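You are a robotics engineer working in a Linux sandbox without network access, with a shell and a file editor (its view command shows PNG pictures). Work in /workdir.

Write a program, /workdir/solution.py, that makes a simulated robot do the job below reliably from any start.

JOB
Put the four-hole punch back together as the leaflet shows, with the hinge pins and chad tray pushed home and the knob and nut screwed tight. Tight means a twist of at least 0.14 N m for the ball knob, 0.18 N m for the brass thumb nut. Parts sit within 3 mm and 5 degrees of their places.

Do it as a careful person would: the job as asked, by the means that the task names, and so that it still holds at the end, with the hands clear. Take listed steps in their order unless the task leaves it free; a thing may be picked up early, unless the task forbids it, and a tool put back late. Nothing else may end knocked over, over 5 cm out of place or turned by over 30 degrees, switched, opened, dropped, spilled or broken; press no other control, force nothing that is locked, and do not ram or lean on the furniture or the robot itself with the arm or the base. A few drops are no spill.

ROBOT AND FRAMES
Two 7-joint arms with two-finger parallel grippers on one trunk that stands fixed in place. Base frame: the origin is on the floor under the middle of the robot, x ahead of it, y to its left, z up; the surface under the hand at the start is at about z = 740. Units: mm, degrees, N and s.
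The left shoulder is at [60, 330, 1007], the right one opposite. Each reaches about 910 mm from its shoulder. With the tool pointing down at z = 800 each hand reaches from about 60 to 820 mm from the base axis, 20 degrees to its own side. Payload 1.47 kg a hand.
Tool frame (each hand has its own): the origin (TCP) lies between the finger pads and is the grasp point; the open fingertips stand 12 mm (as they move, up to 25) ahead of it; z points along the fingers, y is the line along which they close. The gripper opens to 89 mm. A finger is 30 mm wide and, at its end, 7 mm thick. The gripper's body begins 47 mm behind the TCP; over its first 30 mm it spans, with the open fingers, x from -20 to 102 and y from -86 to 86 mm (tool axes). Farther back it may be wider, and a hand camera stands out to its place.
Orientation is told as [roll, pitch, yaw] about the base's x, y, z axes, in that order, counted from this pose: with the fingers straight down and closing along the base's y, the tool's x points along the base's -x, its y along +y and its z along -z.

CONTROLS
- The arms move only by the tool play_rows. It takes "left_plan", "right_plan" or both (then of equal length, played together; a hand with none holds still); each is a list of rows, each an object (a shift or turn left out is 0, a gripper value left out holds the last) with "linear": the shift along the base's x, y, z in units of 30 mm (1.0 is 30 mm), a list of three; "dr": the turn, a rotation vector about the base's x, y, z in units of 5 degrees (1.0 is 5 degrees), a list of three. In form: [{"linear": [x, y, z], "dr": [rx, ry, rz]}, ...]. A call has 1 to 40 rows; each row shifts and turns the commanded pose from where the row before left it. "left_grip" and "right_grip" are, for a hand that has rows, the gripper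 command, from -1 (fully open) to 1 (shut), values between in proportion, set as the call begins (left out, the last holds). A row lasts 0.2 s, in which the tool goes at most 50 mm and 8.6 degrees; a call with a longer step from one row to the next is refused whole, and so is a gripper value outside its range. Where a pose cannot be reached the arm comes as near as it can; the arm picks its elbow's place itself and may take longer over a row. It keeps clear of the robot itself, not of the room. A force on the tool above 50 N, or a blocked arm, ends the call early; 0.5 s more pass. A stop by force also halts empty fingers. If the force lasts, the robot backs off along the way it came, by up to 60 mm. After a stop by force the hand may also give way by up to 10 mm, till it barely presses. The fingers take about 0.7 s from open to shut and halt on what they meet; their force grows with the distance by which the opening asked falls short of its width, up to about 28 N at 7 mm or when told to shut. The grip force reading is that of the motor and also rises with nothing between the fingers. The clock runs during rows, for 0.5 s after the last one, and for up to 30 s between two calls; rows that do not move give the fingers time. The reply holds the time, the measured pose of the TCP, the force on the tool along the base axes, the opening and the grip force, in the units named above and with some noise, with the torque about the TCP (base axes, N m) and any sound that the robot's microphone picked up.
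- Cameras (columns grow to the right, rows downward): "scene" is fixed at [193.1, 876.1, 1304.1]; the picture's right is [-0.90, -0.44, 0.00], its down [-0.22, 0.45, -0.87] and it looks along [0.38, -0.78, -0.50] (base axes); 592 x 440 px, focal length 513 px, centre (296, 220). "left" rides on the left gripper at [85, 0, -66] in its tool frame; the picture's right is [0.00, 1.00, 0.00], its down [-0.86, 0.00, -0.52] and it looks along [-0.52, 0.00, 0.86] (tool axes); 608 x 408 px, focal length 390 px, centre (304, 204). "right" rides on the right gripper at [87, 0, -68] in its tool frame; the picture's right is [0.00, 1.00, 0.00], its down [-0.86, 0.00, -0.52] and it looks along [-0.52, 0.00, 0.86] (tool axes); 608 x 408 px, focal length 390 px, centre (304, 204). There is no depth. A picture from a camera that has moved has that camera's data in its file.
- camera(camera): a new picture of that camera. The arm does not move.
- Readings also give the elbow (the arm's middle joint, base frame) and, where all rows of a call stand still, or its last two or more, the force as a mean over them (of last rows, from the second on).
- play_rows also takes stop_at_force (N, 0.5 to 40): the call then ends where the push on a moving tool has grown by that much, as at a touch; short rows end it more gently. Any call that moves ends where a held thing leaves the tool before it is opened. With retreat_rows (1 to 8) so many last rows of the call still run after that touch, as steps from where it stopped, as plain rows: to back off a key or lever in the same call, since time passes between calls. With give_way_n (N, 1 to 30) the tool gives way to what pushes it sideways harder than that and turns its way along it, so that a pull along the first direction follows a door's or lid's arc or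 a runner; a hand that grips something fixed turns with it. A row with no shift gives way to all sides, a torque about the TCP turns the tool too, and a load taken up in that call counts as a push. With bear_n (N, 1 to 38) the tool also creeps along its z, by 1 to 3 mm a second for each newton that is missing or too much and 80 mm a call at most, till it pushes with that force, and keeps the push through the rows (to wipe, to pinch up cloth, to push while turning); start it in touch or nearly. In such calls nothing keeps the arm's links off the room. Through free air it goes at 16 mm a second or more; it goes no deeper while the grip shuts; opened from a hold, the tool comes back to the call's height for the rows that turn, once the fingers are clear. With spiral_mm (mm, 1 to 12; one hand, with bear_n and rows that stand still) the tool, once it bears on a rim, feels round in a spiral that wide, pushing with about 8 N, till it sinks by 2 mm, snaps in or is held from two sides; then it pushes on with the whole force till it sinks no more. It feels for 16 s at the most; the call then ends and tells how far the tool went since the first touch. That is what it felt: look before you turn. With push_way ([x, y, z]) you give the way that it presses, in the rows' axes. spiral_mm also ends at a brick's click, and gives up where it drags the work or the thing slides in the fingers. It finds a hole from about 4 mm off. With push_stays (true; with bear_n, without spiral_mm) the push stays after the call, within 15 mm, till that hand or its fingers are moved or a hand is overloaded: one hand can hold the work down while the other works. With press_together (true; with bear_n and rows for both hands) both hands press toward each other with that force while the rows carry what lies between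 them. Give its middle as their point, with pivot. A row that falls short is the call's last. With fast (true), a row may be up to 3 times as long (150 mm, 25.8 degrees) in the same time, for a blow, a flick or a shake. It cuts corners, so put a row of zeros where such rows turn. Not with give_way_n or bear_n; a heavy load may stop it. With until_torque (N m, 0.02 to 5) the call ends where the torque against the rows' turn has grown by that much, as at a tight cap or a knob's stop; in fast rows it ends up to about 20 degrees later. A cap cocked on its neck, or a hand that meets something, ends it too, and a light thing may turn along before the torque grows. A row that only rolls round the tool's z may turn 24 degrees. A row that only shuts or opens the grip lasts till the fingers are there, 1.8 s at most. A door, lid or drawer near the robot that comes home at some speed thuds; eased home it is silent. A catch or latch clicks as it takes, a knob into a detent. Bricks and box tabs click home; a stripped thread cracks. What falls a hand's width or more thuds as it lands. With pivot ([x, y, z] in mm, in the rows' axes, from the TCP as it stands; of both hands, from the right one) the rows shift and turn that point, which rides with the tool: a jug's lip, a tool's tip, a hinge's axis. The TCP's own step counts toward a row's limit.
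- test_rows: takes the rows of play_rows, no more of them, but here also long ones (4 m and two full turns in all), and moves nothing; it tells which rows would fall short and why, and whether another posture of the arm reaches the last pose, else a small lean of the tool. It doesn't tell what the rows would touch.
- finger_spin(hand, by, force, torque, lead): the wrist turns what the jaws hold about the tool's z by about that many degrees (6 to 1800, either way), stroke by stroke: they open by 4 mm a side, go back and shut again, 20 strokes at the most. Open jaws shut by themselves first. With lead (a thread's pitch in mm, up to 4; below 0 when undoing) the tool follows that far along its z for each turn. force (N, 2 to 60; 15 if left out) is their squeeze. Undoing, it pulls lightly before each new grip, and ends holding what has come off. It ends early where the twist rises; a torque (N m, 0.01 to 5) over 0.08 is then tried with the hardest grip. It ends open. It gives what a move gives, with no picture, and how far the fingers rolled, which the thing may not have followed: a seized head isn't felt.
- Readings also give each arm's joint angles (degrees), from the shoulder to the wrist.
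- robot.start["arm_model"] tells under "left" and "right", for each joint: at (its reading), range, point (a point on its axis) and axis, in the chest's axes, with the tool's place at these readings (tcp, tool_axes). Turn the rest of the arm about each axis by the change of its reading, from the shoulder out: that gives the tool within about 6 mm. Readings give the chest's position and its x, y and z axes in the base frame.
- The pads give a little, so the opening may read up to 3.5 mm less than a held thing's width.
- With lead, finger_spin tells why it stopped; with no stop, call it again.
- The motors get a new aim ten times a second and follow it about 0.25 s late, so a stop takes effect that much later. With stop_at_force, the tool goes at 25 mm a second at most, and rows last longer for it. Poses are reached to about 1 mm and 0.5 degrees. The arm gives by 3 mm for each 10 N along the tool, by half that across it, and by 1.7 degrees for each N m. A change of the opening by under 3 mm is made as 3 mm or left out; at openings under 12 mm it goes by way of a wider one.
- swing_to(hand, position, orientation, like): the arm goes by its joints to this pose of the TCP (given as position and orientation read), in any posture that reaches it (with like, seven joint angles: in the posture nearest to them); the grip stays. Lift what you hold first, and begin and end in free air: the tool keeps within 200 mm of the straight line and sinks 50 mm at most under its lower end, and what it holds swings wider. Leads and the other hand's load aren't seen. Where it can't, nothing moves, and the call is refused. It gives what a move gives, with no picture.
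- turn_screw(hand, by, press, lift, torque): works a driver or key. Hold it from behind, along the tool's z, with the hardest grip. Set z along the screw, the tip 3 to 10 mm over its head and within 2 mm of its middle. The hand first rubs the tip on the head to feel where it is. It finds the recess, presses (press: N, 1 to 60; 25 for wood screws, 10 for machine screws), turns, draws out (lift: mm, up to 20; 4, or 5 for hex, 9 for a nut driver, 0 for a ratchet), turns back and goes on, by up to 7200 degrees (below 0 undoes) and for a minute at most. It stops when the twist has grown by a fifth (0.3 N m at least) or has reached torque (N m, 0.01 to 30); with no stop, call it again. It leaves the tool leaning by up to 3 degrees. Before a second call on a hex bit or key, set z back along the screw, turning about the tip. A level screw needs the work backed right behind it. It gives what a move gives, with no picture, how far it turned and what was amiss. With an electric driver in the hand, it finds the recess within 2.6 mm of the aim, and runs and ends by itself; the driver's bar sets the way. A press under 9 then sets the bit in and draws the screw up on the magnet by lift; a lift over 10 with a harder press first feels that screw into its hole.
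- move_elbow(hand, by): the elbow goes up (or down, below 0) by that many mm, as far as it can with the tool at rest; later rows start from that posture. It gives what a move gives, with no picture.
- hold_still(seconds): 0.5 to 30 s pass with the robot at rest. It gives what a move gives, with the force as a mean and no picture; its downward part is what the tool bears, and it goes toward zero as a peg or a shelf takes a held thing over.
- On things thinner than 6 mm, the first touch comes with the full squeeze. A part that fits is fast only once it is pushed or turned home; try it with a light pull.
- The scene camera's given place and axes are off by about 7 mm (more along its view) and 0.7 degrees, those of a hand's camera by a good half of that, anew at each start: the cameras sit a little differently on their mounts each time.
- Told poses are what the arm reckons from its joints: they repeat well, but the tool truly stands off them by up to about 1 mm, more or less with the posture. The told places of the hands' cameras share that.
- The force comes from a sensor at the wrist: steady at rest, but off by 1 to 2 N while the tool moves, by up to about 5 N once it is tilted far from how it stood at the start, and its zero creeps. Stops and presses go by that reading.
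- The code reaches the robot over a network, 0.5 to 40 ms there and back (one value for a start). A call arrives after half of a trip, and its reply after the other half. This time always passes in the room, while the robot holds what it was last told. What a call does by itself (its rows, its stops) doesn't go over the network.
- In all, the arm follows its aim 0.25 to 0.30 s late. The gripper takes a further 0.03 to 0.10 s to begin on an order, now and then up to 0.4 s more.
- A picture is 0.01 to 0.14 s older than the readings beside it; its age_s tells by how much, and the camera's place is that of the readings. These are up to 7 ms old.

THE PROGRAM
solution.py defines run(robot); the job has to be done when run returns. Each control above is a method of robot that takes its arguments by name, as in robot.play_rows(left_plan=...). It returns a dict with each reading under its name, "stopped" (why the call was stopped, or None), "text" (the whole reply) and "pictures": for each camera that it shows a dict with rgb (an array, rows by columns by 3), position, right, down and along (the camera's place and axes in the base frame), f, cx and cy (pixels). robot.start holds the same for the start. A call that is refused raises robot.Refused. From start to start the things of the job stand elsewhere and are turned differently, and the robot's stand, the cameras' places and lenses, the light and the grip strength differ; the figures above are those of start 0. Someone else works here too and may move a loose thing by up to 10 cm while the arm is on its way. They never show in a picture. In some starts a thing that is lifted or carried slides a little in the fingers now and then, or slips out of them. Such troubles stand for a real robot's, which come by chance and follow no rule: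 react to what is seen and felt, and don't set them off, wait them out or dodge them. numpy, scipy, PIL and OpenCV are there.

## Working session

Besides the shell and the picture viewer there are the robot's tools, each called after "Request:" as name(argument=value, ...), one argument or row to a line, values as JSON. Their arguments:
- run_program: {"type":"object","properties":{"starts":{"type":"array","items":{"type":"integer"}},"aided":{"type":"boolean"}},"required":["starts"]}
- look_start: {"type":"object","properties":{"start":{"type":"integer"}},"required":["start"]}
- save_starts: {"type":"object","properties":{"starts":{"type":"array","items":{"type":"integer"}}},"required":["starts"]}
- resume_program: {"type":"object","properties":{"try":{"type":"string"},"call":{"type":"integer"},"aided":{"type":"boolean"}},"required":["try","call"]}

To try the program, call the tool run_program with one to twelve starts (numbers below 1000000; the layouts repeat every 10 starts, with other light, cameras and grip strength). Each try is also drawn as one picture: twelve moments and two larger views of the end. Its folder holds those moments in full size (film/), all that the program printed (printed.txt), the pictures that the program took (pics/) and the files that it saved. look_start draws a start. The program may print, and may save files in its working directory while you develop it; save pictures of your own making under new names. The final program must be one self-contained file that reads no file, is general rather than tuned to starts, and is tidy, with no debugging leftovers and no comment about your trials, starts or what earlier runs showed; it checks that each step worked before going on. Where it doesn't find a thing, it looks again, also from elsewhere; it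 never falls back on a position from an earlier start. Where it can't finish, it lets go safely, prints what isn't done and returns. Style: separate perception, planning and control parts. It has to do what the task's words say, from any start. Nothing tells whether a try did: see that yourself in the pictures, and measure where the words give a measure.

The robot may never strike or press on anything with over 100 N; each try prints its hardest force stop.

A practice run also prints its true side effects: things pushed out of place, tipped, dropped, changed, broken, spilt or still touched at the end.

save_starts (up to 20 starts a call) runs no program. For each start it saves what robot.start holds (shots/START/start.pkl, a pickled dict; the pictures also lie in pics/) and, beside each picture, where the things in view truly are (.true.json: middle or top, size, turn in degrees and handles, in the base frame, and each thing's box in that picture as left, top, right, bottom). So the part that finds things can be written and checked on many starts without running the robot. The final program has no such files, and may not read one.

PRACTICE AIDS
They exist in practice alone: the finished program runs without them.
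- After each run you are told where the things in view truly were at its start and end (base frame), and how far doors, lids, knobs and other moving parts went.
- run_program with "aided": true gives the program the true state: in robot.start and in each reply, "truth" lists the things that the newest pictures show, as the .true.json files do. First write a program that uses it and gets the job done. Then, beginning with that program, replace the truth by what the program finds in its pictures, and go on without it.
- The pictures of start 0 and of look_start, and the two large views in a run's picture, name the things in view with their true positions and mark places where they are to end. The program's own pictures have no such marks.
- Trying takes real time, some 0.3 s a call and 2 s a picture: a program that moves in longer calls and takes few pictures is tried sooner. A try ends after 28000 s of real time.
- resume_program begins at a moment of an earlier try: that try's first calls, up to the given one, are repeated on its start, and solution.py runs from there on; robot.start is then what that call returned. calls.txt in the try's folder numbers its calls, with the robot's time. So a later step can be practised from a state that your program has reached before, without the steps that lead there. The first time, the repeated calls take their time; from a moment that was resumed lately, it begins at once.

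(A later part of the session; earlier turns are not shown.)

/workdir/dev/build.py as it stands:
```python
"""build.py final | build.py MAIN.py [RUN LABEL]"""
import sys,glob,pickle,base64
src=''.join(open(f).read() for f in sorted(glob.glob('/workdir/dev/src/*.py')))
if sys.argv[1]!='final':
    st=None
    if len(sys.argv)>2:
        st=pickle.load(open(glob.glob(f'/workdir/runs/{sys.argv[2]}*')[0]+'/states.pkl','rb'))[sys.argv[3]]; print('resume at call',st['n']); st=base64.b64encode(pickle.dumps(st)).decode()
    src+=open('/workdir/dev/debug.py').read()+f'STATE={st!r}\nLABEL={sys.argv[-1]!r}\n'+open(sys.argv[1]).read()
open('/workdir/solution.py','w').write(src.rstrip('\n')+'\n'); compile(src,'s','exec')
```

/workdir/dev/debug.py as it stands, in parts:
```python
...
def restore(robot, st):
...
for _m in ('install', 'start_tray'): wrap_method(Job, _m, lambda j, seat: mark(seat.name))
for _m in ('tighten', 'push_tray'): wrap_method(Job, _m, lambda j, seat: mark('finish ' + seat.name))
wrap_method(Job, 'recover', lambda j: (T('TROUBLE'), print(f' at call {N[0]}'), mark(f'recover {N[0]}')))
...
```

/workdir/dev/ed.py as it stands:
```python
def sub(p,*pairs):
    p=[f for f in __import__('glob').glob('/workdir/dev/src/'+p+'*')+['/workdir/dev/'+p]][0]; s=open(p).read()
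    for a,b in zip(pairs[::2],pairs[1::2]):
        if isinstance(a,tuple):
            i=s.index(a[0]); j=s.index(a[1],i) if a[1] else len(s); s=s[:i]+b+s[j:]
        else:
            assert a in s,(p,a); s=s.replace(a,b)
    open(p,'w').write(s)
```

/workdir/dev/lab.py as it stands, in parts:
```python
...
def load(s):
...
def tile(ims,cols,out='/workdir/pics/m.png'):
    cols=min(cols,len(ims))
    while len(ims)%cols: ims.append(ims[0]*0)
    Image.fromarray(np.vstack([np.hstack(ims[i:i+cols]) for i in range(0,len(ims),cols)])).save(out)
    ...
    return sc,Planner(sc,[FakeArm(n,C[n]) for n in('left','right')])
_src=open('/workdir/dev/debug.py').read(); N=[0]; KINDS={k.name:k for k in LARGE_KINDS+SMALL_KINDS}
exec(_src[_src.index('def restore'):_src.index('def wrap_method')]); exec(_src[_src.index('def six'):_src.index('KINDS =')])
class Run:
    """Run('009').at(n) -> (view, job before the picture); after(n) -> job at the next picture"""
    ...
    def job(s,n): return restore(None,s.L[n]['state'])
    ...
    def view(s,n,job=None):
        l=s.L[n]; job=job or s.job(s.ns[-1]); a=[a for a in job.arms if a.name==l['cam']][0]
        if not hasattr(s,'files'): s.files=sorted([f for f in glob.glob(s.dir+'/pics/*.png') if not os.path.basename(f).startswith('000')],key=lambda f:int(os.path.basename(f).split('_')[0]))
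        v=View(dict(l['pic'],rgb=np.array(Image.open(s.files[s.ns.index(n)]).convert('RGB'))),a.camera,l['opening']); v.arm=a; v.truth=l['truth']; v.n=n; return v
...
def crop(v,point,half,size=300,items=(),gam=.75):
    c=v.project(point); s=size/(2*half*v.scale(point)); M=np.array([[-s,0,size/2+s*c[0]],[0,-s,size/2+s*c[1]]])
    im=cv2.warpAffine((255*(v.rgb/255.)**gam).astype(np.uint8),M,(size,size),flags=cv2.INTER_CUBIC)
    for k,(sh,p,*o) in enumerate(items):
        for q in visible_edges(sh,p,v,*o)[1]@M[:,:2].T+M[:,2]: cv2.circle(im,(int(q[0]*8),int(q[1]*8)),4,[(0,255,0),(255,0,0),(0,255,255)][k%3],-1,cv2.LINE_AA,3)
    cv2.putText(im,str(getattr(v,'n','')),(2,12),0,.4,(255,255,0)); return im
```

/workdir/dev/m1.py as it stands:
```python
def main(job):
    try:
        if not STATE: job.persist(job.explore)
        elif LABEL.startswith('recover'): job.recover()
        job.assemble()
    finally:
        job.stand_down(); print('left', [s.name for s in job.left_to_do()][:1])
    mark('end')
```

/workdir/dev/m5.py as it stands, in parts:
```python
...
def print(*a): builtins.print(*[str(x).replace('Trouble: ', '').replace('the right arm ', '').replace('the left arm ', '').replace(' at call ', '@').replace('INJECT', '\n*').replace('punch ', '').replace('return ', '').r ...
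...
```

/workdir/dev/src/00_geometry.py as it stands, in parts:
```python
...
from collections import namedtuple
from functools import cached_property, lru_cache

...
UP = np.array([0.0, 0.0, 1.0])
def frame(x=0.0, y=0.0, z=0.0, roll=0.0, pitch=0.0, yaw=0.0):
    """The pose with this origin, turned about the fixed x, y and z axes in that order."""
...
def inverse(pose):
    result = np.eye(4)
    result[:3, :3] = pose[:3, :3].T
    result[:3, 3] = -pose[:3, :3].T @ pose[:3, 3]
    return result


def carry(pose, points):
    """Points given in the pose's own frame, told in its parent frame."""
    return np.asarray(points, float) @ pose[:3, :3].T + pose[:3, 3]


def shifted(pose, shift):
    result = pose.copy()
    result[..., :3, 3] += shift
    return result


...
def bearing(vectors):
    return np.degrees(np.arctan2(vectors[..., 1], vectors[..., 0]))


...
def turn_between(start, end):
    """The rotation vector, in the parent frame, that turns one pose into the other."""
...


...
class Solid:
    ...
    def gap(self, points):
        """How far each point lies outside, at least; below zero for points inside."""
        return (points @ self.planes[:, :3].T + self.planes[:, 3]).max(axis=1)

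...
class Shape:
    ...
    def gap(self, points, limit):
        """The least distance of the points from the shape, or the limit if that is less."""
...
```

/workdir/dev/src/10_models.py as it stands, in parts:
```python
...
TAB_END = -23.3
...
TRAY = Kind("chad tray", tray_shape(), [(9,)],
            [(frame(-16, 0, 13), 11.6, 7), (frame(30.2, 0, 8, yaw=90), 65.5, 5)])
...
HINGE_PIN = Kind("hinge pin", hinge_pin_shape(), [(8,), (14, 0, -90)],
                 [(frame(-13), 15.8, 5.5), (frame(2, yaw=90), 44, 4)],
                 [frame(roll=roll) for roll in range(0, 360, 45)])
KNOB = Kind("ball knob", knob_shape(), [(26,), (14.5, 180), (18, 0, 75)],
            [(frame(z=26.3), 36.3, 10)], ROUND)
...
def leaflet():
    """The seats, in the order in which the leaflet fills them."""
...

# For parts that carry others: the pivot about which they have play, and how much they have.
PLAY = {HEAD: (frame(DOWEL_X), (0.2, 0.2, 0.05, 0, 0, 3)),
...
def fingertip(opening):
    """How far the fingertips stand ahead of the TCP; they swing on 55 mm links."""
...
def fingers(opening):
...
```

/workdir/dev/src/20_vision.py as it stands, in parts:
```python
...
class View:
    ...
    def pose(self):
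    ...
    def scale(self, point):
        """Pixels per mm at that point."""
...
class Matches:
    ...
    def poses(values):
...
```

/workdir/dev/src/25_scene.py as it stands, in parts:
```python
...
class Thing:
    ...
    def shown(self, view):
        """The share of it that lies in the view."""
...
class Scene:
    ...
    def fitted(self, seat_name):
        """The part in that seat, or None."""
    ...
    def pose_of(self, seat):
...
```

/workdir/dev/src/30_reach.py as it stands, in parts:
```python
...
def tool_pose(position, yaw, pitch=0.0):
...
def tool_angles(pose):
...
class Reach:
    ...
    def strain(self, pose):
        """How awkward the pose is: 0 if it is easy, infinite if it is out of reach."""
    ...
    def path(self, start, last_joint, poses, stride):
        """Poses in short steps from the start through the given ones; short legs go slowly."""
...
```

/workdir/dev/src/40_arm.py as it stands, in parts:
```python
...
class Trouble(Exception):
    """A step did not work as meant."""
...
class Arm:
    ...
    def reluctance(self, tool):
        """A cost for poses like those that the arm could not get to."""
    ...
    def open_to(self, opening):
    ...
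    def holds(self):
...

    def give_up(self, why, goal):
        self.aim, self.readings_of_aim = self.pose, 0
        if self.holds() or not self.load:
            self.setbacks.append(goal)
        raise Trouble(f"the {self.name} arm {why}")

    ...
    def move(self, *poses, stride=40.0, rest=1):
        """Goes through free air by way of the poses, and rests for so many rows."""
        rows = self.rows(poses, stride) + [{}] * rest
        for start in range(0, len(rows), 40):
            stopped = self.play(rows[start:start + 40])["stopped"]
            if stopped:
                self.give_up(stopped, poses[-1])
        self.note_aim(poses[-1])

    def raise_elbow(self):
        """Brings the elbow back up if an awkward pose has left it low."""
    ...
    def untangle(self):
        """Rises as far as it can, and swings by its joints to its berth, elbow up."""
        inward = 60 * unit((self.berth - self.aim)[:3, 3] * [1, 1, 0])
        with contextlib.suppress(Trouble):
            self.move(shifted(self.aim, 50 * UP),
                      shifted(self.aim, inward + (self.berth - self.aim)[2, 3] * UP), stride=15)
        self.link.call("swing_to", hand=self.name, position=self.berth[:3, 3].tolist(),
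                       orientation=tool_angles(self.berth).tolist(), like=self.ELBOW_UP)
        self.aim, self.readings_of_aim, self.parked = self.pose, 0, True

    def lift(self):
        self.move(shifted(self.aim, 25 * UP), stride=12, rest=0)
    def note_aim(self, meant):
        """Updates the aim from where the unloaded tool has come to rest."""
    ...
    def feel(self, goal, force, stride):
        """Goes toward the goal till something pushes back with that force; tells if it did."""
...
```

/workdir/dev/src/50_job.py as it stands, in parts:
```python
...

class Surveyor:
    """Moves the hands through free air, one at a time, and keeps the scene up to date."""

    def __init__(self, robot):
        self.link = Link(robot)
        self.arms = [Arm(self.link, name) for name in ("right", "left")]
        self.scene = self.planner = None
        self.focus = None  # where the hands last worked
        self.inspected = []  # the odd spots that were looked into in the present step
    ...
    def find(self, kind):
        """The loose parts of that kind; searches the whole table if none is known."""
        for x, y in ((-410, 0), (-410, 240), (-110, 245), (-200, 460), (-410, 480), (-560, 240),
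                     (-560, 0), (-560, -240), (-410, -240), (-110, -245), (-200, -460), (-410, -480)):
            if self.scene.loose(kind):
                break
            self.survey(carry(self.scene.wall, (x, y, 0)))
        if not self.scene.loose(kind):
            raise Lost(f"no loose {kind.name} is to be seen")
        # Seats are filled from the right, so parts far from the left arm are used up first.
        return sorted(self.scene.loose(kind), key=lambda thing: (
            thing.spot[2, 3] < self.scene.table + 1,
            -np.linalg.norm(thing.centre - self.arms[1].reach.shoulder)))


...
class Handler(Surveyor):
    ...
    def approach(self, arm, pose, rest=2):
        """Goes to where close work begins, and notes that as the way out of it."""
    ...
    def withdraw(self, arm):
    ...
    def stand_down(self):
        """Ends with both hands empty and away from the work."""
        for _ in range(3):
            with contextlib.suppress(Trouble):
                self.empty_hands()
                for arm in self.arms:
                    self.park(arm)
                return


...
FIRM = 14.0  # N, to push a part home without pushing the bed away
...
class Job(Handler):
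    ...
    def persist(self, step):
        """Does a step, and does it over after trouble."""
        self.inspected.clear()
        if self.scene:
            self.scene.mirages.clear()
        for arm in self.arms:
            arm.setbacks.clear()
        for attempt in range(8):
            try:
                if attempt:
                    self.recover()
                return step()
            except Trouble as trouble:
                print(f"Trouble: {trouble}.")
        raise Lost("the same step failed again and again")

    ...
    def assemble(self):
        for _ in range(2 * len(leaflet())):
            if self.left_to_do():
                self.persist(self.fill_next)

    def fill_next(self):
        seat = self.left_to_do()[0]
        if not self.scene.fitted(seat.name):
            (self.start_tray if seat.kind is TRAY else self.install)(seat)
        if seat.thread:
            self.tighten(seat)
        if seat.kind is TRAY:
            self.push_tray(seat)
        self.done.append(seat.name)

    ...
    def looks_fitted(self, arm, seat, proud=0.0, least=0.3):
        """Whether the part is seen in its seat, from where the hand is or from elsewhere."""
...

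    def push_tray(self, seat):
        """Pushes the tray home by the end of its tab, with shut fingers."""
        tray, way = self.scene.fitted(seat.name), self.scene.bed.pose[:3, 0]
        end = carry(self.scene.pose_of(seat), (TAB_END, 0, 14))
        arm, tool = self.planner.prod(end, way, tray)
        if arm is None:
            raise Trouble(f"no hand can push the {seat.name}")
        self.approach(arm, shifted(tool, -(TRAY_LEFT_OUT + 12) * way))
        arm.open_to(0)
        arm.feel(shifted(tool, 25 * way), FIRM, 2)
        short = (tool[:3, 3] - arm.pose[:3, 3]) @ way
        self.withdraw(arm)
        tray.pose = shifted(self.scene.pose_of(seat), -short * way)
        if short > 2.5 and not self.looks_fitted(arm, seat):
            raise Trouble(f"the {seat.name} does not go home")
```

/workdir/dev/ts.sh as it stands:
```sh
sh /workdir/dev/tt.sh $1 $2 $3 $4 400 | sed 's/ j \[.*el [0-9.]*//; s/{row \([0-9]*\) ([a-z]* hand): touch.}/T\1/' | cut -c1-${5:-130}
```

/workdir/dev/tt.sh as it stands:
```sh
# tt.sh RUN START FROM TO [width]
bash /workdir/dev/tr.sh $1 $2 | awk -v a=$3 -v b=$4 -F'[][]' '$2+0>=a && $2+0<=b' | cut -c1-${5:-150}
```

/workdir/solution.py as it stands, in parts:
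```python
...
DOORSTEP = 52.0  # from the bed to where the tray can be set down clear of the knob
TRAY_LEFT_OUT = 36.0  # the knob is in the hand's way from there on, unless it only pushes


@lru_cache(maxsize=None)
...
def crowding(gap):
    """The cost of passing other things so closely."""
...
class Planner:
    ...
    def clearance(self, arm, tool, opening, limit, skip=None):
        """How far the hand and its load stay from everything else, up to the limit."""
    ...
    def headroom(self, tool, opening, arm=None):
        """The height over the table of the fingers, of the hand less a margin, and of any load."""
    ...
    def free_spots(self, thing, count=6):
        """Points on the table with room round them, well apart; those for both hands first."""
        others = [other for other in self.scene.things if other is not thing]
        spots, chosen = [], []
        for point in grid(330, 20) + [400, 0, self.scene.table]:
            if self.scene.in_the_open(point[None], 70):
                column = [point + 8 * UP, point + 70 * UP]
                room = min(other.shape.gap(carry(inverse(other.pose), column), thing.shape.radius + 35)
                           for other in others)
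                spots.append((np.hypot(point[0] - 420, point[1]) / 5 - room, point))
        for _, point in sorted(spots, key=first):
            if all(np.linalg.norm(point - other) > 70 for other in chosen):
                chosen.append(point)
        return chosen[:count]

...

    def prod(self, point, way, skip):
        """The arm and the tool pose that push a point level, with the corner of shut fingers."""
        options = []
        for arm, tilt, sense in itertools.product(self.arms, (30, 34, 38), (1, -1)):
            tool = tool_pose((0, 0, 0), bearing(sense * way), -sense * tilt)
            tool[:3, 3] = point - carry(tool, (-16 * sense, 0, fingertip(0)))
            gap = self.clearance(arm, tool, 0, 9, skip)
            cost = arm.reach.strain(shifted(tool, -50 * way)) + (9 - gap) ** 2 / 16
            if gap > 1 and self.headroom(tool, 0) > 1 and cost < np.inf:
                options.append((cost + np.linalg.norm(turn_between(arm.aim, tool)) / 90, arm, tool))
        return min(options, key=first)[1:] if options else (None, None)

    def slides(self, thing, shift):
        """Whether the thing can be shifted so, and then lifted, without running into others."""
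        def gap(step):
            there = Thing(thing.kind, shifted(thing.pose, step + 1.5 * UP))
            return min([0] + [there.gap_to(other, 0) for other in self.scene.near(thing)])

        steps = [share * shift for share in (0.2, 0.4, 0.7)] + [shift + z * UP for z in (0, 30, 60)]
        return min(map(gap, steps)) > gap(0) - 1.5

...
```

```bash
cd /workdir/dev; sed -n 26,300p src/00_geometry.py; cat src/30_reach.py; awk 'length>100{print FILENAME": "FNR": "$0}' src/*; python - <<'E'
import re,glob,ast,collections
s=''.join(open(f).read() for f in sorted(glob.glob('/workdir/dev/src/*.py')))
c=collections.Counter(re.findall(r'[A-Za-z_]\w*',s)); t=ast.parse(s); names=set()
for n in ast.walk(t):
    if isinstance(n,(ast.FunctionDef,ast.ClassDef)): names.add(n.name)
    elif isinstance(n,ast.Name) and isinstance(n.ctx,ast.Store): names.add(n.id)
    elif isinstance(n,ast.Attribute) and isinstance(n.ctx,ast.Store): names.add(n.attr)
    elif isinstance(n,ast.arg): names.add(n.arg)
print([n for n in names if c[n]<2])
for f in ast.walk(t):
    if isinstance(f,ast.FunctionDef):
        st={n.id for n in ast.walk(f) if isinstance(n,ast.Name) and isinstance(n.ctx,ast.Store)}|{a.arg for a in f.args.args}
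        ld={n.id for n in ast.walk(f) if isinstance(n,ast.Name) and isinstance(n.ctx,ast.Load)}
        if st-ld-{'_','self'}: print(f.name,st-ld)
E
```

```text
UP = np.array([0.0, 0.0, 1.0])


def frame(x=0.0, y=0.0, z=0.0, roll=0.0, pitch=0.0, yaw=0.0):
    """The pose with this origin, turned about the fixed x, y and z axes in that order."""
    angles = np.radians([roll, pitch, yaw])
    (ca, cb, cc), (sa, sb, sc) = np.cos(angles), np.sin(angles)
    return np.array([[cc * cb, cc * sb * sa - sc * ca, cc * sb * ca + sc * sa, x],
                     [sc * cb, sc * sb * sa + cc * ca, sc * sb * ca - cc * sa, y],
                     [-sb, cb * sa, cb * ca, z],
                     [0.0, 0.0, 0.0, 1.0]])


def inverse(pose):
    result = np.eye(4)
    result[:3, :3] = pose[:3, :3].T
    result[:3, 3] = -pose[:3, :3].T @ pose[:3, 3]
    return result


def carry(pose, points):
    """Points given in the pose's own frame, told in its parent frame."""
    return np.asarray(points, float) @ pose[:3, :3].T + pose[:3, 3]


def shifted(pose, shift):
    result = pose.copy()
    result[..., :3, 3] += shift
    return result


def unit(vectors):
    return vectors / (np.linalg.norm(vectors, axis=-1, keepdims=True) + 1e-12)


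def first(entry):
    return entry[0]


def wrap(angle):
    return (angle + 180.0) % 360.0 - 180.0


def dot(a, b):
    return (a * b).sum(-1)


def bearing(vectors):
    return np.degrees(np.arctan2(vectors[..., 1], vectors[..., 0]))


def angle_between(a, b):
    return np.degrees(np.arccos(np.clip(dot(unit(a), unit(b)), -1, 1)))


def turn_between(start, end):
    """The rotation vector, in the parent frame, that turns one pose into the other."""
    return Rotation.from_matrix(end[:3, :3] @ start[:3, :3].T).as_rotvec(degrees=True)


def distance(a, b):
    return float(np.linalg.norm(a[:3, 3] - b[:3, 3]))


class Solid:
    """A convex body: its corners, its face planes and the edges between them."""

    def __init__(self, corners, colour=None):
        self.corners = np.asarray(corners, float)
        self.colour = colour
        hull = ConvexHull(self.corners)
        self.planes = np.unique(hull.equations.round(5), axis=0)
        self.centre = (self.corners.min(0) + self.corners.max(0)) / 2
        self.radius = np.linalg.norm(self.corners - self.centre, axis=1).max()
        self.edges = []
        for i, neighbours in enumerate(hull.neighbors):
            for k, j in enumerate(neighbours):
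                one, other = hull.equations[i, :3], hull.equations[j, :3]
                if j > i and one @ other < 0.9999:
                    a, b = self.corners[np.delete(hull.simplices[i], k)]
                    self.edges.append((a, b, one, other))

    def gap(self, points):
        """How far each point lies outside, at least; below zero for points inside."""
        return (points @ self.planes[:, :3].T + self.planes[:, 3]).max(axis=1)

    def hides(self, points, eye, grow):
        """Which of the points the body, grown by so much, hides from the eye."""
        at_point = points @ self.planes[:, :3].T + self.planes[:, 3] - grow
        slope = self.planes[:, :3] @ eye + self.planes[:, 3] - grow - at_point
        crossing = -at_point / np.where(np.abs(slope) < 1e-9, 1e-9, slope)
        enter = np.where(slope < 0, crossing, 0.0).max(axis=1)
        leave = np.where(slope < 0, 1.0, crossing).min(axis=1)
        return np.maximum(enter, 0.0) < np.minimum(leave, 1.0)


def box(xs, ys, zs, colour=None):
    return Solid(list(itertools.product(xs, ys, zs)), colour)


def circle(radius, z=0.0, sides=24):
    angles = (np.arange(sides) + 0.5) * 2 * np.pi / sides
    return np.stack([radius * np.cos(angles), radius * np.sin(angles), np.full(sides, z)], 1)


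def lathe(profile, colour=None, at=np.eye(4), sides=24):
    """A convex body of revolution about the z axis of `at`, from (radius, height) pairs."""
    return Solid(carry(at, np.vstack([circle(r, z, sides) for r, z in profile])), colour)


def outline(corners, normal):
    """The edges of a closed figure drawn on a face."""
    corners, normal = np.asarray(corners, float), np.asarray(normal, float)
    return [(a, b, normal, normal) for a, b in zip(corners, np.roll(corners, 1, axis=0))]


def rim(radius, at):
    """The edges of a hole's rim in a face whose normal is the z axis of `at`."""
    return outline(carry(at, circle(radius * 1.02, sides=16)), at[:3, 2])


class Shape:
    """Convex solids and face markings, with sample points along all their edges."""

    def __init__(self, solids, marks=(), step=2.0):
        self.solids = solids
        self.coloured = [solid for solid in solids if solid.colour]
        self.colour = self.coloured[0].colour if self.coloured else None
        self.corners = np.vstack([solid.corners for solid in solids])
        self.centre = (self.corners.min(0) + self.corners.max(0)) / 2
        self.radius = np.linalg.norm(self.corners - self.centre, axis=1).max()
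        rows = []
        for a, b, one, other in [e for solid in solids for e in solid.edges] + list(marks):
            length = np.linalg.norm(b - a)
            count = max(1, int(length / step + 0.37))
            for share in (np.arange(count) + 0.5) / count:
                rows.append(np.r_[a + share * (b - a), (b - a) / length, one, other])
        self.points, self.tangents, self.first, self.second = np.split(np.array(rows), 4, 1)
        one, other, both = (self.contains(self.points + 0.1 * (a * self.first + b * self.second))
                            for a, b in ((1, -1), (-1, 1), (1, 1)))
        self.seams = (one ^ other) & ~both
        bend = (self.first * self.second).sum(1)
        self.rounded = (bend > 0.8) & (bend < 0.9999)

    def contains(self, points):
        return np.any([solid.gap(points) < -0.01 for solid in self.solids], axis=0)

    def facing(self, eye):
        """Which edge points face the eye. Seams between flush solids don't show."""
        sight = eye - self.points
        one, other = (sight * self.first).sum(1) > 0, (sight * self.second).sum(1) > 0
        return np.where(self.rounded, one ^ other, one | other) & ~self.seams

    def hides(self, points, eye, grow):
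        hidden = np.zeros(len(points), bool)
        for solid in self.solids:
            hidden |= solid.hides(points, eye, grow)
        return hidden

    def gap(self, points, limit):
        """The least distance of the points from the shape, or the limit if that is less."""
        for solid in self.solids:
            near = np.abs(points - solid.centre).max(axis=1) < solid.radius + limit
            if near.any():
                limit = min(limit, solid.gap(points[near]).min())
        return limit


def gap_between(shape, pose, other_shape, other_pose, limit):
    """The distance between two shapes, or the limit if that is less."""
    relative = inverse(other_pose) @ pose
    apart = np.linalg.norm(carry(relative, shape.centre) - other_shape.centre)
    if apart < shape.radius + other_shape.radius + limit:
        limit = other_shape.gap(carry(relative, shape.points), limit)
        limit = shape.gap(carry(inverse(relative), other_shape.points), limit)
    return limit


# ======================================================================================
# Planning: reach
# ======================================================================================

TOOL_DOWN = np.diag([-1.0, 1.0, -1.0, 1.0])

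# stretch: from shoulder to wrist; room: how much nearer the wrist may come to the body;
# bend: of the wrist; twist: of the last joint, 0 and 360 at its ends;
# flip: above 0 where the wrist is bent upward; elbow: its height.
Posture = namedtuple("Posture", "stretch room bend twist flip elbow")


def beyond(value, limit):
    return np.maximum(value - limit, 0)


def tool_pose(position, yaw, pitch=0.0):
    return frame(*position, pitch=pitch, yaw=yaw) @ TOOL_DOWN


def tool_angles(pose):
    return Rotation.from_matrix((pose @ TOOL_DOWN)[:3, :3]).as_euler("xyz", degrees=True)


class Reach:
    """What an arm can do with its elbow up."""

    UPPER_ARM, FOREARM, WRIST_BACK, WRIST_OFFSET = 297.7, 351.2, 247.0, 76.0
    FOREARM_KINK = np.radians(12.6)

    def __init__(self, shoulder):
        self.shoulder = shoulder
        self.side = np.sign(shoulder[1])

    def posture(self, pose):
        """The posture for a tool pose, or for each in an array of them."""
        axis = pose[..., :3, 2]
        hub = pose[..., :3, 3] - self.WRIST_BACK * axis - self.shoulder
        forearm = ahead = unit(hub * [1, 1, 0])
        for _ in range(3):
            outward = unit(forearm - dot(forearm, axis)[..., None] * axis)
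            wrist = hub - self.WRIST_OFFSET * outward
            stretch = np.linalg.norm(wrist, axis=-1)
            cosine = ((stretch ** 2 + self.FOREARM ** 2 - self.UPPER_ARM ** 2)
                      / (2 * stretch * self.FOREARM))
            rise = np.arcsin(wrist[..., 2] / stretch) - np.arccos(np.clip(cosine, -1, 1))
            slope = rise[..., None] - self.FOREARM_KINK
            forearm = unit(wrist * [1, 1, 0]) * np.cos(slope) + UP * np.sin(slope)
        twist = self.side * (bearing(np.einsum("...i,...ij", outward, pose[..., :3, :3])) - 180)
        x, y, z = (wrist + self.shoulder).T
        to_trunk = np.hypot(x, beyond(abs(y), 160))
        to_other_shoulder = np.linalg.norm(hub + self.shoulder * [0, 2, 0], axis=-1)
        return Posture(stretch, np.min([to_trunk, stretch, to_other_shoulder - 80], axis=0) - 175,
                       angle_between(forearm, axis), (twist + 18) % 360 - 18,
                       -dot(outward, ahead), z - self.FOREARM * np.sin(rise))

    def passable(self, pose):
        posture = self.posture(pose)
        return posture.stretch < 645 and posture.room > -10

    def strain(self, pose):
        """How awkward the pose is: 0 if it is easy, infinite if it is out of reach."""
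        stretch, room, bend, twist, flip, _ = self.posture(pose)
        barred = ((stretch > 642) | (room < 0) | (bend < 12)
                  | (stretch > 600) & (abs(twist - 180) > 174))
        return (np.where(barred, np.inf, 0) + beyond(stretch, 610) / 9 + beyond(50, room) / 20
                + beyond(30, bend) / 8 + beyond(abs(twist - 165), 155) / 10 + 5 * beyond(flip, 0))

    def wound_angles(self, pose, twist):
        """The tool's angles, with whole turns added to the yaw to suit the twist."""
        angles = tool_angles(pose)
        expected = bearing(pose[:3, 3] - self.shoulder) + self.side * twist
        angles[2] = expected + wrap(angles[2] - expected)
        return angles

    def path(self, start, last_joint, poses, stride):
        """Poses in short steps from the start through the given ones; short legs go slowly."""
        position, angles = start[:3, 3], self.wound_angles(start, last_joint + 170)
        for pose in poses:
            shift = pose[:3, 3] - position
            turn = self.wound_angles(pose, self.posture(pose).twist) - angles
            if abs(wrap(turn[2])) < 12 and np.linalg.norm(shift[:2]) < 40:
                turn[2] = wrap(turn[2])
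            length = np.linalg.norm(shift)
            count = int(max(length / stride, min(length / 15, 8), np.linalg.norm(turn) / 8) + 0.9999)
            for share in np.arange(1, count + 1) / count:
                yield frame(*position + share * shift, *angles + share * turn) @ TOOL_DOWN
            position, angles = position + shift, angles + turn


src/30_reach.py: 85:             count = int(max(length / stride, min(length / 15, 8), np.linalg.norm(turn) / 8) + 0.9999)
src/35_plan.py: 220:                 room = min(other.shape.gap(carry(inverse(other.pose), column), thing.shape.radius + 35)
src/50_job.py: 122:                      (-560, 0), (-560, -240), (-410, -240), (-110, -245), (-200, -460), (-410, -480)):
['run']
explain {'mask'}
```

```bash
cd /workdir/dev; cat > /tmp/e.py <<'E'
from ed import sub
sub('30','''            count = int(max(length / stride, min(length / 15, 8), np.linalg.norm(turn) / 8) + 0.9999)''','''            count = int(max(length / stride, min(length / 15, 8), np.linalg.norm(turn) / 8) + 0.999)''')
sub('35','''                column = [point + 8 * UP, point + 70 * UP]
                room = min(other.shape.gap(carry(inverse(other.pose), column), thing.shape.radius + 35)
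                           for other in others)
''','''                column, room = [point + 8 * UP, point + 70 * UP], thing.shape.radius + 35
                for other in others:
                    room = other.shape.gap(carry(inverse(other.pose), column), room)
''')
sub('50','''        for x, y in ((-410, 0), (-410, 240), (-110, 245), (-200, 460), (-410, 480), (-560, 240),
                     (-560, 0), (-560, -240), (-410, -240), (-110, -245), (-200, -460), (-410, -480)):
''','''        for x, y in SWEEP:
''','''class Surveyor:''','''# Where to look for a lost part, counted from the wall behind the middle of the table.
SWEEP = ((-410, 0), (-410, 240), (-110, 245), (-200, 460), (-410, 480), (-560, 240),
         (-560, 0), (-560, -240), (-410, -240), (-110, -245), (-200, -460), (-410, -480))


class Surveyor:''','''            except Trouble as trouble:
''','''            except (Trouble, ValueError, cv2.error) as trouble:  # also a fit with nothing to go by
''')
sub('40','''        with contextlib.suppress(Trouble):
            self.move(shifted(self.aim, 50 * UP),
                      shifted(self.aim, inward + (self.berth - self.aim)[2, 3] * UP), stride=15)
''','''        try:
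            self.move(shifted(self.aim, 50 * UP),
                      shifted(self.aim, inward + (self.berth - self.aim)[2, 3] * UP), stride=15)
        except Trouble:
            self.check_load()
''','''        self.aim, self.readings_of_aim, self.parked = self.pose, 0, True
''','''        self.aim, self.readings_of_aim, self.parked = self.pose, 0, True
        self.check_load()
''','''    def give_up(self''','''    def check_load(self):
        if self.load and not self.holds():
            raise Trouble(f"the {self.load.kind.name} has slipped from the fingers")

    def give_up(self''','''        self.note_aim(poses[-1])
''','''        self.note_aim(poses[-1])
        self.check_load()
''')
sub('50','''behind the middle of the table.''','''behind the leaflet's stand.''')
E
PYTHONPATH=. python /tmp/e.py; cat > t38.py <<'E'
exec(open("lab.py").read())
ims=[]
for r in ('034_start114','034_start121','034_start117'):
  R=Run(r); j=R.job(R.ns[-1])
  for name in ('right hinge pin','left hinge pin'):
    th=j.scene.fitted(name); best=None
    for n in R.ns[-22:]:
        if name not in R.L[n]['state']['done']: continue
        v=R.view(n,j)
        if th.shown(v)>.9 and (best is None or v.scale(th.centre)>best.scale(th.centre)): best=v
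    ims.append(crop(best,th.centre,25,180))
  print([(t['centre'],t['size']) for n in R.ns[-20:] for t in R.L[n]['truth'] if 'hinge' in t['name']][::3])
tile(ims,6)
E
python t38.py
```

```text
Traceback (most recent call last):
  File "/workdir/dev/t38.py", line 11, in <module>
    ims.append(crop(best,th.centre,25,180))
               ~~~~^^^^^^^^^^^^^^^^^^^^^^^
  File "<string>", line 79, in crop
AttributeError: 'NoneType' object has no attribute 'project'
```

View /workdir/pics/m.png

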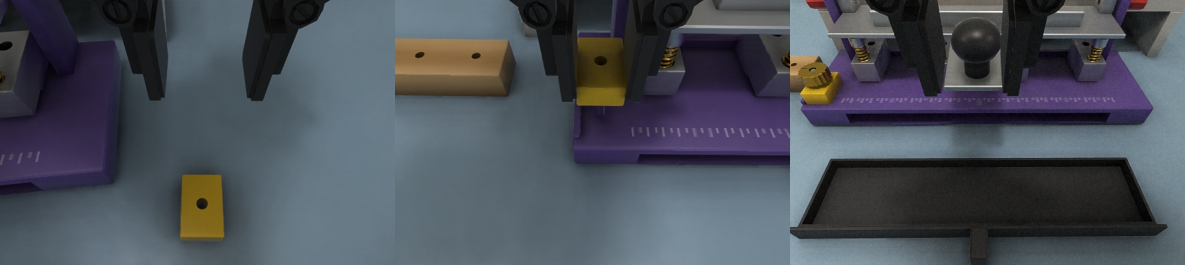

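```bash
cd /workdir/dev; cat > t38.py <<'E'
exec(open("lab.py").read())
ims=[]
for r in ('034_start114','034_start121','034_start117'):
  R=Run(r); j=R.job(R.ns[-1])
  for name in ('right hinge pin','left hinge pin'):
    th=j.scene.fitted(name)
    n=[n for n in R.ns if any(t[3]==name for t in R.L[n]['state']['things'] or [])][0]
    ims.append(crop(R.view(n,j),th.centre,25,180))
  print([(t['centre'],t['size']) for n in R.ns[-20:] for t in R.L[n]['truth'] if 'hinge' in t['name']][::3])
tile(ims,6)
E
python t38.py; grep -h "shortfall.*hinge" ../runs/034*/trace.txt | cut -d' ' -f3,6-8 | tr '\n' ' '
```

```text
[([650.0, -103.0, 834.0], [17.0, 17.0, 44.0]), ([653.0, 199.0, 834.0], [17.0, 17.0, 44.0]), ([650.0, -103.0, 834.0], [17.0, 17.0, 44.0]), ([653.0, 199.0, 834.0], [17.0, 17.0, 44.0]), ([650.0, -103.0, 834.0], [17.0, 17.0, 44.0]), ([653.0, 199.0, 834.0], [17.0, 17.0, 44.0]), ([650.0, -103.0, 834.0], [17.0, 17.0, 44.0]), ([653.0, 199.0, 834.0], [17.0, 17.0, 44.0]), ([650.0, -103.0, 834.0], [17.0, 17.0, 44.0]), ([653.0, 199.0, 834.0], [17.0, 17.0, 44.0]), ([650.0, -103.0, 834.0], [17.0, 17.0, 44.0]), ([653.0, 199.0, 834.0], [17.0, 17.0, 44.0]), ([650.0, -103.0, 834.0], [17.0, 17.0, 44.0]), ([653.0, 199.0, 834.0], [17.0, 17.0, 44.0])]
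[([581.0, 73.0, 834.0], [17.0, 17.0, 44.0]), ([575.0, -226.0, 834.0], [17.0, 17.0, 44.0]), ([581.0, 73.0, 834.0], [17.0, 17.0, 44.0]), ([575.0, -226.0, 834.0], [17.0, 17.0, 44.0]), ([581.0, 74.0, 834.0], [17.0, 17.0, 44.0]), ([575.0, -226.0, 834.0], [17.0, 17.0, 44.0]), ([581.0, 74.0, 834.0], [17.0, 17.0, 44.0]), ([575.0, -226.0, 834.0], [17.0, 17.0, 44.0]), ([581.0, 74.0, 834.0], [17.0, 17.0, 44.0]), ([575.0, -226.0, 834.0], [17.0, 17.0, 44.0]), ([581.0, 74.0, 834.0], [17.0, 17.0, 44.0]), ([575.0, -226.0, 834.0], [17.0, 17.0, 44.0]), ([581.0, 74.0, 834.0], [17.0, 17.0, 44.0]), ([575.0, -226.0, 834.0], [17.0, 17.0, 44.0])]
[([584.0, -304.0, 835.0], [17.0, 17.0, 44.0]), ([590.0, -6.0, 835.0], [17.0, 17.0, 44.0]), ([584.0, -304.0, 835.0], [17.0, 17.0, 44.0]), ([590.0, -6.0, 835.0], [17.0, 17.0, 44.0]), ([584.0, -306.0, 835.0], [17.0, 17.0, 44.0]), ([590.0, -5.0, 835.0], [17.0, 17.0, 44.0]), ([584.0, -306.0, 835.0], [17.0, 17.0, 44.0]), ([590.0, -5.0, 835.0], [17.0, 17.0, 44.0]), ([584.0, -306.0, 835.0], [17.0, 17.0, 44.0]), ([590.0, -5.0, 835.0], [17.0, 17.0, 44.0]), ([584.0, -306.0, 835.0], [17.0, 17.0, 44.0]), ([590.0, -5.0, 835.0], [17.0, 17.0, 44.0]), ([584.0, -306.0, 835.0], [17.0, 17.0, 44.0]), ([590.0, -5.0, 835.0], [17.0, 17.0, 44.0])]
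right [2.   left [2.   right [1.   left [0.   right [-1.   left [0.5  0.49] right [-0.5   left [2.   right [0.5 0.6] left [0.5  0.57] right [1.   left [0.   
```

View /workdir/pics/m.png

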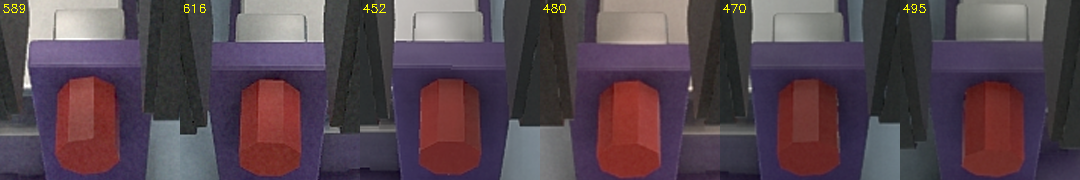

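```bash
cd /workdir/dev; cat > t44.py <<'E'
exec(open("lab.py").read())
for d in sorted(sum([glob.glob(a) for a in sys.argv[1:]],[])):
    R=Run(os.path.basename(d)); o={1:[],-1:[],0:[]}
    for n in R.ns:
        st=R.L[n]['state']
        if not st['things'] or not R.L[n]['truth']: continue
        B=inverse(st['things'][0][1]); seats=[t[3] for t in st['things']]
        for t in R.L[n]['truth']:
            p=carry(B,t['centre']); s=int(np.sign(p[1]))
            if 'hinge' in t['name'] and abs(p[2]-94)<4 and ['','left','right'][s]+' hinge pin' in seats: x=abs(p[1])-148.8
            elif 'tray' in t['name'] and 'chad tray' in seats: s=0; x=-p[0]-30.15
            else: continue
            if not o[s] or abs(x-o[s][-1][1])>.8: o[s].append((len(st['done']),round(float(x),1)))
    print(d[-12:],'R',o[-1],'L',o[1],o[0])
E
python t44.py '../runs/03[134]*'; sh ts.sh 034 114 563 589 | grep -v " r [0-9]* \[" 
```

```text
/031_start90 R [(13, 0.5), (14, -1.2), (15, 0.6), (15, 1.6)] L [(14, 1.6)] []
/031_start91 R [(13, -1.7), (14, 0.1), (15, 1.1), (15, 2.1)] L [(14, 1.3), (15, 0.4), (15, 1.4)] []
/031_start92 R [] L [] []
/031_start93 R [(13, 0.6), (15, 1.7)] L [(14, 1.0), (17, 1.8)] []
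/031_start94 R [(13, 0.3), (15, 1.1), (15, 2.1)] L [(14, 0.5), (15, 1.3)] []
033_start110 R [(13, 0.2), (15, 1.8), (15, 2.8)] L [(14, 0.5), (15, 1.6)] []
033_start112 R [] L [] []
033_start114 R [(13, 1.7), (14, 0.5), (15, 1.4)] L [(14, -0.1), (15, 1.1)] []
033_start115 R [(13, 0.6), (15, 1.7)] L [(14, 0.4)] []
033_start116 R [(13, -1.2), (14, -2.4), (15, 0.7), (15, 2.7), (16, 1.5)] L [(14, 2.7), (15, 1.6), (15, 2.6), (16, 3.8)] []
033_start117 R [] L [] []
033_start118 R [(13, 1.0), (17, 2.5)] L [(14, 0.2), (15, 1.7)] []
033_start119 R [(13, 0.3), (15, 2.1), (16, 1.2), (17, 0.1), (18, 1.6)] L [(14, 1.8), (15, -0.6), (15, 0.4), (16, 1.3), (17, 2.4), (18, 1.0)] []
034_start112 R [(13, 1.1), (14, -0.2), (15, 1.5)] L [(14, 1.6)] []
034_start114 R [(13, 1.8), (14, 0.5), (15, 1.4), (15, 2.3)] L [(14, -0.1), (15, 2.1)] []
034_start117 R [(13, -1.6), (14, -0.3), (15, 2.2)] L [(14, 0.8)] []
034_start121 R [(13, 1.0)] L [(14, -0.1), (15, 1.6)] []
034_start122 R [(13, 1.0)] L [(14, 1.1)] []
034_start123 R [(13, 1.2), (17, 2.2)] L [(14, 0.7), (15, 1.6)] []
[564] 881.5 l 14 [330.4,478.9,1049.6] [-0.3,-0.1,60.1] F [-0.6,1.3,-0.3] w 19.6 0.1 
[565] 882.7 move_e r 0 {'hand': 'right','by': 44.35} [329.9,-481.0,1050.0] [-0.2,-0.3,-60.3] F [-0.3,0.4,-0.6] w 32.0 0.0 
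[568] pick hinge pin [449.05 -22.59 748.34] right 5.1 [ 0. 0. -111.92] [ 0. 0. 89.21] [-24. 0. 19.45]
[569] 889.8 r 1 {g: 0.29} [648.0,-64.6,893.3] [-0.3,-0.1,89.0] F [-0.2,0.0,-1.0] w 32.0 0.0 
[572] confirms hinge pin [-0.26 -0.43 0. 0. 0. -0.5 ] 0.62 True
[575] 899.3 r 6 {5} [458.5,1.8,768.0] [0.0,0.1,-112.4] F [0.0,0.4,-0.9] w 32.0 0.1 
[576] 900.4 r 1 {g: 1.0} [458.2,1.5,767.7] [0.0,0.1,-112.4] F [-0.2,0.1,-0.7] w 15.7 27.6 
[580] held [-0.02 -0.09 -0.45] [-0. -0.03 0.04] 0.48
[583] held [0. 0.02 0. ] [-0. -0.03 0.02] 0.45
[583] refit [ 0.64 -0.39 0.82 0. 0. -0.07] 0.63
[583] insert [ 649.48 -125.08 853.18] [-0. 0.17 89.2 ]
[585] 917.0 r 28 {6} [649.5,-125.7,853.3] [0.0,0.2,89.2] F [-0.4,-0.6,-1.0] w 15.7 28.2 T23
[586] 919.4 r 18 {14.0} [649.5,-125.5,853.3] [-0.1,0.6,88.9] F [-0.8,-0.9,-1.0] w 15.7 27.7 T10
[587] 920.5 r 1 {g: 0.47} [649.1,-125.3,853.4] [0.0,-0.1,88.9] F [-0.5,0.2,-0.8] w 23.6 0.1 
[589] shortfall right hinge pin [1. 0.44]
[589] ===== left hinge pin
```

```bash
cd /workdir/dev; cat > t44.py <<'E'
exec(open("lab.py").read())
for d in sorted(sum([glob.glob(a) for a in sys.argv[1:]],[])):
    R=Run(os.path.basename(d)); o=[]; last={}
    bed=None
    for n in R.ns:
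        st=R.L[n]['state']
        if not st['things'] or not R.L[n]['truth']: continue
        seats=[t[3] for t in st['things']]
        for t in R.L[n]['truth']:
            if 'bed' in t['name']:
                bed=st['things'][0][1].copy(); bed[:2,3]=t['centre'][:2]; bed=bed@frame(-5.5)
        if bed is None: continue
        for t in R.L[n]['truth']:
            p=carry(inverse(bed),t['centre']); s=int(np.sign(p[1]))
            if 'hinge' in t['name'] and abs(p[2]-94)<4 and ['','left','right'][s]+' hinge pin' in seats and last.get(s)!=t['centre']:
                last[s]=t['centre']; o.append('%s%d:%.1f'%(' LR'[s],len(st['done']),abs(p[1])-148.8))
    print(d[-12:],*o)
E
python t44.py '../runs/03[134]*'
```

```text
/031_start90 R13:-0.5 L14:0.8 R15:0.6 L15:1.8 R15:1.6
/031_start91 R13:0.4 L14:0.9 L15:2.1 R15:1.4
/031_start92
/031_start93 R13:0.6 L14:0.7 R15:1.7 L15:1.8
/031_start94 R13:-0.3 R14:0.9 L14:0.6 R15:1.7 L15:1.7
033_start110 R13:-0.4 L14:0.8 L15:1.8 R15:0.6 L15:2.8 R15:1.6
033_start112
033_start114 R13:-0.3 L14:0.6 R15:0.8 L15:1.7
033_start115 R13:-0.3 L14:0.7 R15:0.7 L15:1.7 L17:1.7
033_start116 R13:0.3 L14:-0.1 L15:1.0 R15:1.3 L15:2.0 R15:3.3
033_start117
033_start118 R13:-0.1 L14:0.7 R15:1.0 L15:1.8 R17:1.9
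033_start119 R13:0.4 L14:1.0 L15:2.0
034_start112 R13:0.6 L14:0.9 L15:1.0 R15:1.6
034_start114 R13:-0.3 L14:0.6 R15:0.7 R15:1.7 L15:2.7
034_start117 R13:0.4 L14:-0.1 R15:2.4 L15:1.0
034_start121 R13:0.6 L14:0.9 L15:1.9
034_start122 R13:0.5 L14:0.9 R14:0.7
034_start123 R13:0.6 L14:0.7 R15:1.7 L15:1.8
```

```bash
cd /workdir/dev; cat > /tmp/e.py <<'E'
from ed import sub
sub('00','import cached_property, lru_cache','import cached_property, lru_cache, partial')
sub('10','''# For parts that carry others''','''# For parts that are pushed home: the point to push at, and how far the hand may lean there.
BUTTS = {TRAY: ((TAB_END, 0, 14), (30, 34, 38)), HINGE_PIN: ((-20, 0, -1), (10, 20, 30))}

# For parts that carry others''')
sub('35',('    def prod(self','    def slides'),'''    def prod(self, point, way, tilts, skip):
        """The arm and the tool pose that push a point level, with the corner of shut fingers."""
        options = []
        for arm, tilt, sense in itertools.product(self.arms, tilts, (1, -1)):
            tool = tool_pose((0, 0, 0), bearing(sense * way), -sense * tilt)
            tool[:3, 3] = point - carry(tool, (-16 * sense, 0, fingertip(0)))
            ends = np.array([tool, shifted(tool, -RUN_UP * way)])
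            gap = min(self.clearance(arm, end, 0, 9, skip) for end in ends)
            cost = arm.reach.strain(ends).max() + crowding(gap) + arm.reluctance(tool)
            if self.headroom(tool, 0) > 1 and cost < np.inf:
                options.append((cost + np.linalg.norm(turn_between(arm.aim, tool)) / 90, arm, tool))
        return min(options, key=first)[1:] if options else (None, None)

''','''unless it only pushes
''','''unless it only pushes
RUN_UP = TRAY_LEFT_OUT + 12  # how far from home a push begins
''')
sub('50',('    def push_tray',None),'''    def push_home(self, seat):
        """Pushes the tray or a hinge pin home by its end, with shut fingers."""
        part, way = self.scene.fitted(seat.name), self.scene.bed.pose[:3, :3] @ seat.way
        butt, tilts = BUTTS[seat.kind]
        arm, tool = self.planner.prod(carry(self.scene.pose_of(seat), butt), way, tilts, part)
        if arm is None:
            raise Trouble(f"no hand can push the {seat.name}")
        arm.open_to(0)
        self.approach(arm, shifted(tool, -RUN_UP * way))
        arm.feel(shifted(tool, 25 * way), FIRM, 2)
        short = (tool[:3, 3] - arm.pose[:3, 3]) @ way
        self.withdraw(arm)
        part.pose = shifted(self.scene.pose_of(seat), -max(short, 0) * way)
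        if short < -6 or (short > 2.5 and not self.looks_fitted(arm, seat)):
            arm.setbacks.append(tool)
            raise Trouble(f"the {seat.name} does not go home")


''','self.push_tray(seat)','self.push_home(seat)','''                self.persist(self.fill_next)
''','''                self.persist(self.fill_next)
        for seat in leaflet():
            if seat.kind is HINGE_PIN and KNOB.name in self.done:
                self.done.remove(seat.name)  # turning the knob works these pins out a little
                self.persist(partial(self.push_home, seat))
                self.done.append(seat.name)
''')
sub('debug.py',"'push_tray'","'push_home'")
E
PYTHONPATH=. python /tmp/e.py; cat > t45.py <<'E'
exec(open("lab.py").read())
for d in sorted(sum([glob.glob(a) for a in sys.argv[1:]],[])):
    R=Run(os.path.basename(d)); S=pickle.load(open(d+'/states.pkl','rb'))
    if 'finish chad tray' not in S: continue
    j=restore(None,S['finish chad tray']); o=[]
    for seat in leaflet():
        if seat.kind in BUTTS:
            part, way = j.scene.fitted(seat.name), j.scene.bed.pose[:3, :3] @ seat.way
            butt, tilts = BUTTS[seat.kind]
            arm, tool = j.planner.prod(carry(j.scene.pose_of(seat), butt), way, tilts, part)
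            o.append(arm and (arm.name[0],tool_angles(tool).round().tolist()[1:],round(float(arm.reach.strain(tool)),1),round(j.planner.clearance(arm,tool,0,30,part))))
    print(d[-3:],o)
E
python t45.py '../runs/03[34]*'; python build.py m1.py
```

```text
110 [('r', [-10.0, 89.0], 0.0, 10), ('l', [10.0, 89.0], 0.0, 18), ('r', [-34.0, -1.0], 1.1, 16)]
114 [('r', [-10.0, 89.0], 0.0, 18), ('l', [10.0, 89.0], 0.0, 18), ('r', [-34.0, -1.0], 0.8, 15)]
115 [('r', [-10.0, 89.0], 0.0, 18), ('l', [10.0, 89.0], 0.0, 12), ('r', [-30.0, -1.0], 0.2, 12)]
116 [('r', [-10.0, 94.0], 0.0, 18), ('l', [10.0, 94.0], 0.0, 18), ('r', [-30.0, 4.0], 0.0, 12)]
118 [('r', [-10.0, 92.0], 0.0, 18), ('l', [10.0, 92.0], 0.0, 18), ('r', [-34.0, 2.0], 1.1, 16)]
119 [('r', [10.0, -95.0], 0.0, 18), ('l', [-10.0, -95.0], 0.0, 18), ('l', [-30.0, -5.0], 1.1, 11)]
112 [('r', [-10.0, 97.0], 0.0, 18), ('l', [10.0, 97.0], 0.0, 18), ('r', [-30.0, 7.0], 0.5, 13)]
114 [('r', [10.0, -91.0], 0.0, 18), ('l', [-10.0, -91.0], 0.0, 18), ('r', [-34.0, -1.0], 0.8, 16)]
117 [('r', [10.0, -92.0], 0.0, 15), ('l', [-10.0, -92.0], 0.0, 18), ('l', [-30.0, -2.0], 0.0, 13)]
121 [('r', [10.0, -91.0], 0.0, 11), ('l', [-10.0, -91.0], 0.0, 18), ('l', [-34.0, -1.0], 0.4, 16)]
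122 [('r', [-10.0, 97.0], 0.0, 18), ('l', [10.0, 97.0], 0.0, 18), ('r', [-30.0, 7.0], 0.5, 12)]
123 [('r', [-10.0, 89.0], 0.0, 18), ('l', [10.0, 89.0], 0.0, 18), ('r', [-34.0, -1.0], 0.6, 15)]
```

```bash
cd /workdir/dev; cat > /tmp/e.py <<'E'
from ed import sub
sub('50','''        arm.open_to(0)
        self.approach(arm, shifted(tool, -RUN_UP * way))
''','''        arm.open_to(20)
        self.approach(arm, shifted(tool, -RUN_UP * way))
        arm.open_to(0)
''')
E
PYTHONPATH=. python /tmp/e.py; python build.py m1.py
```

```text
(no output)
```

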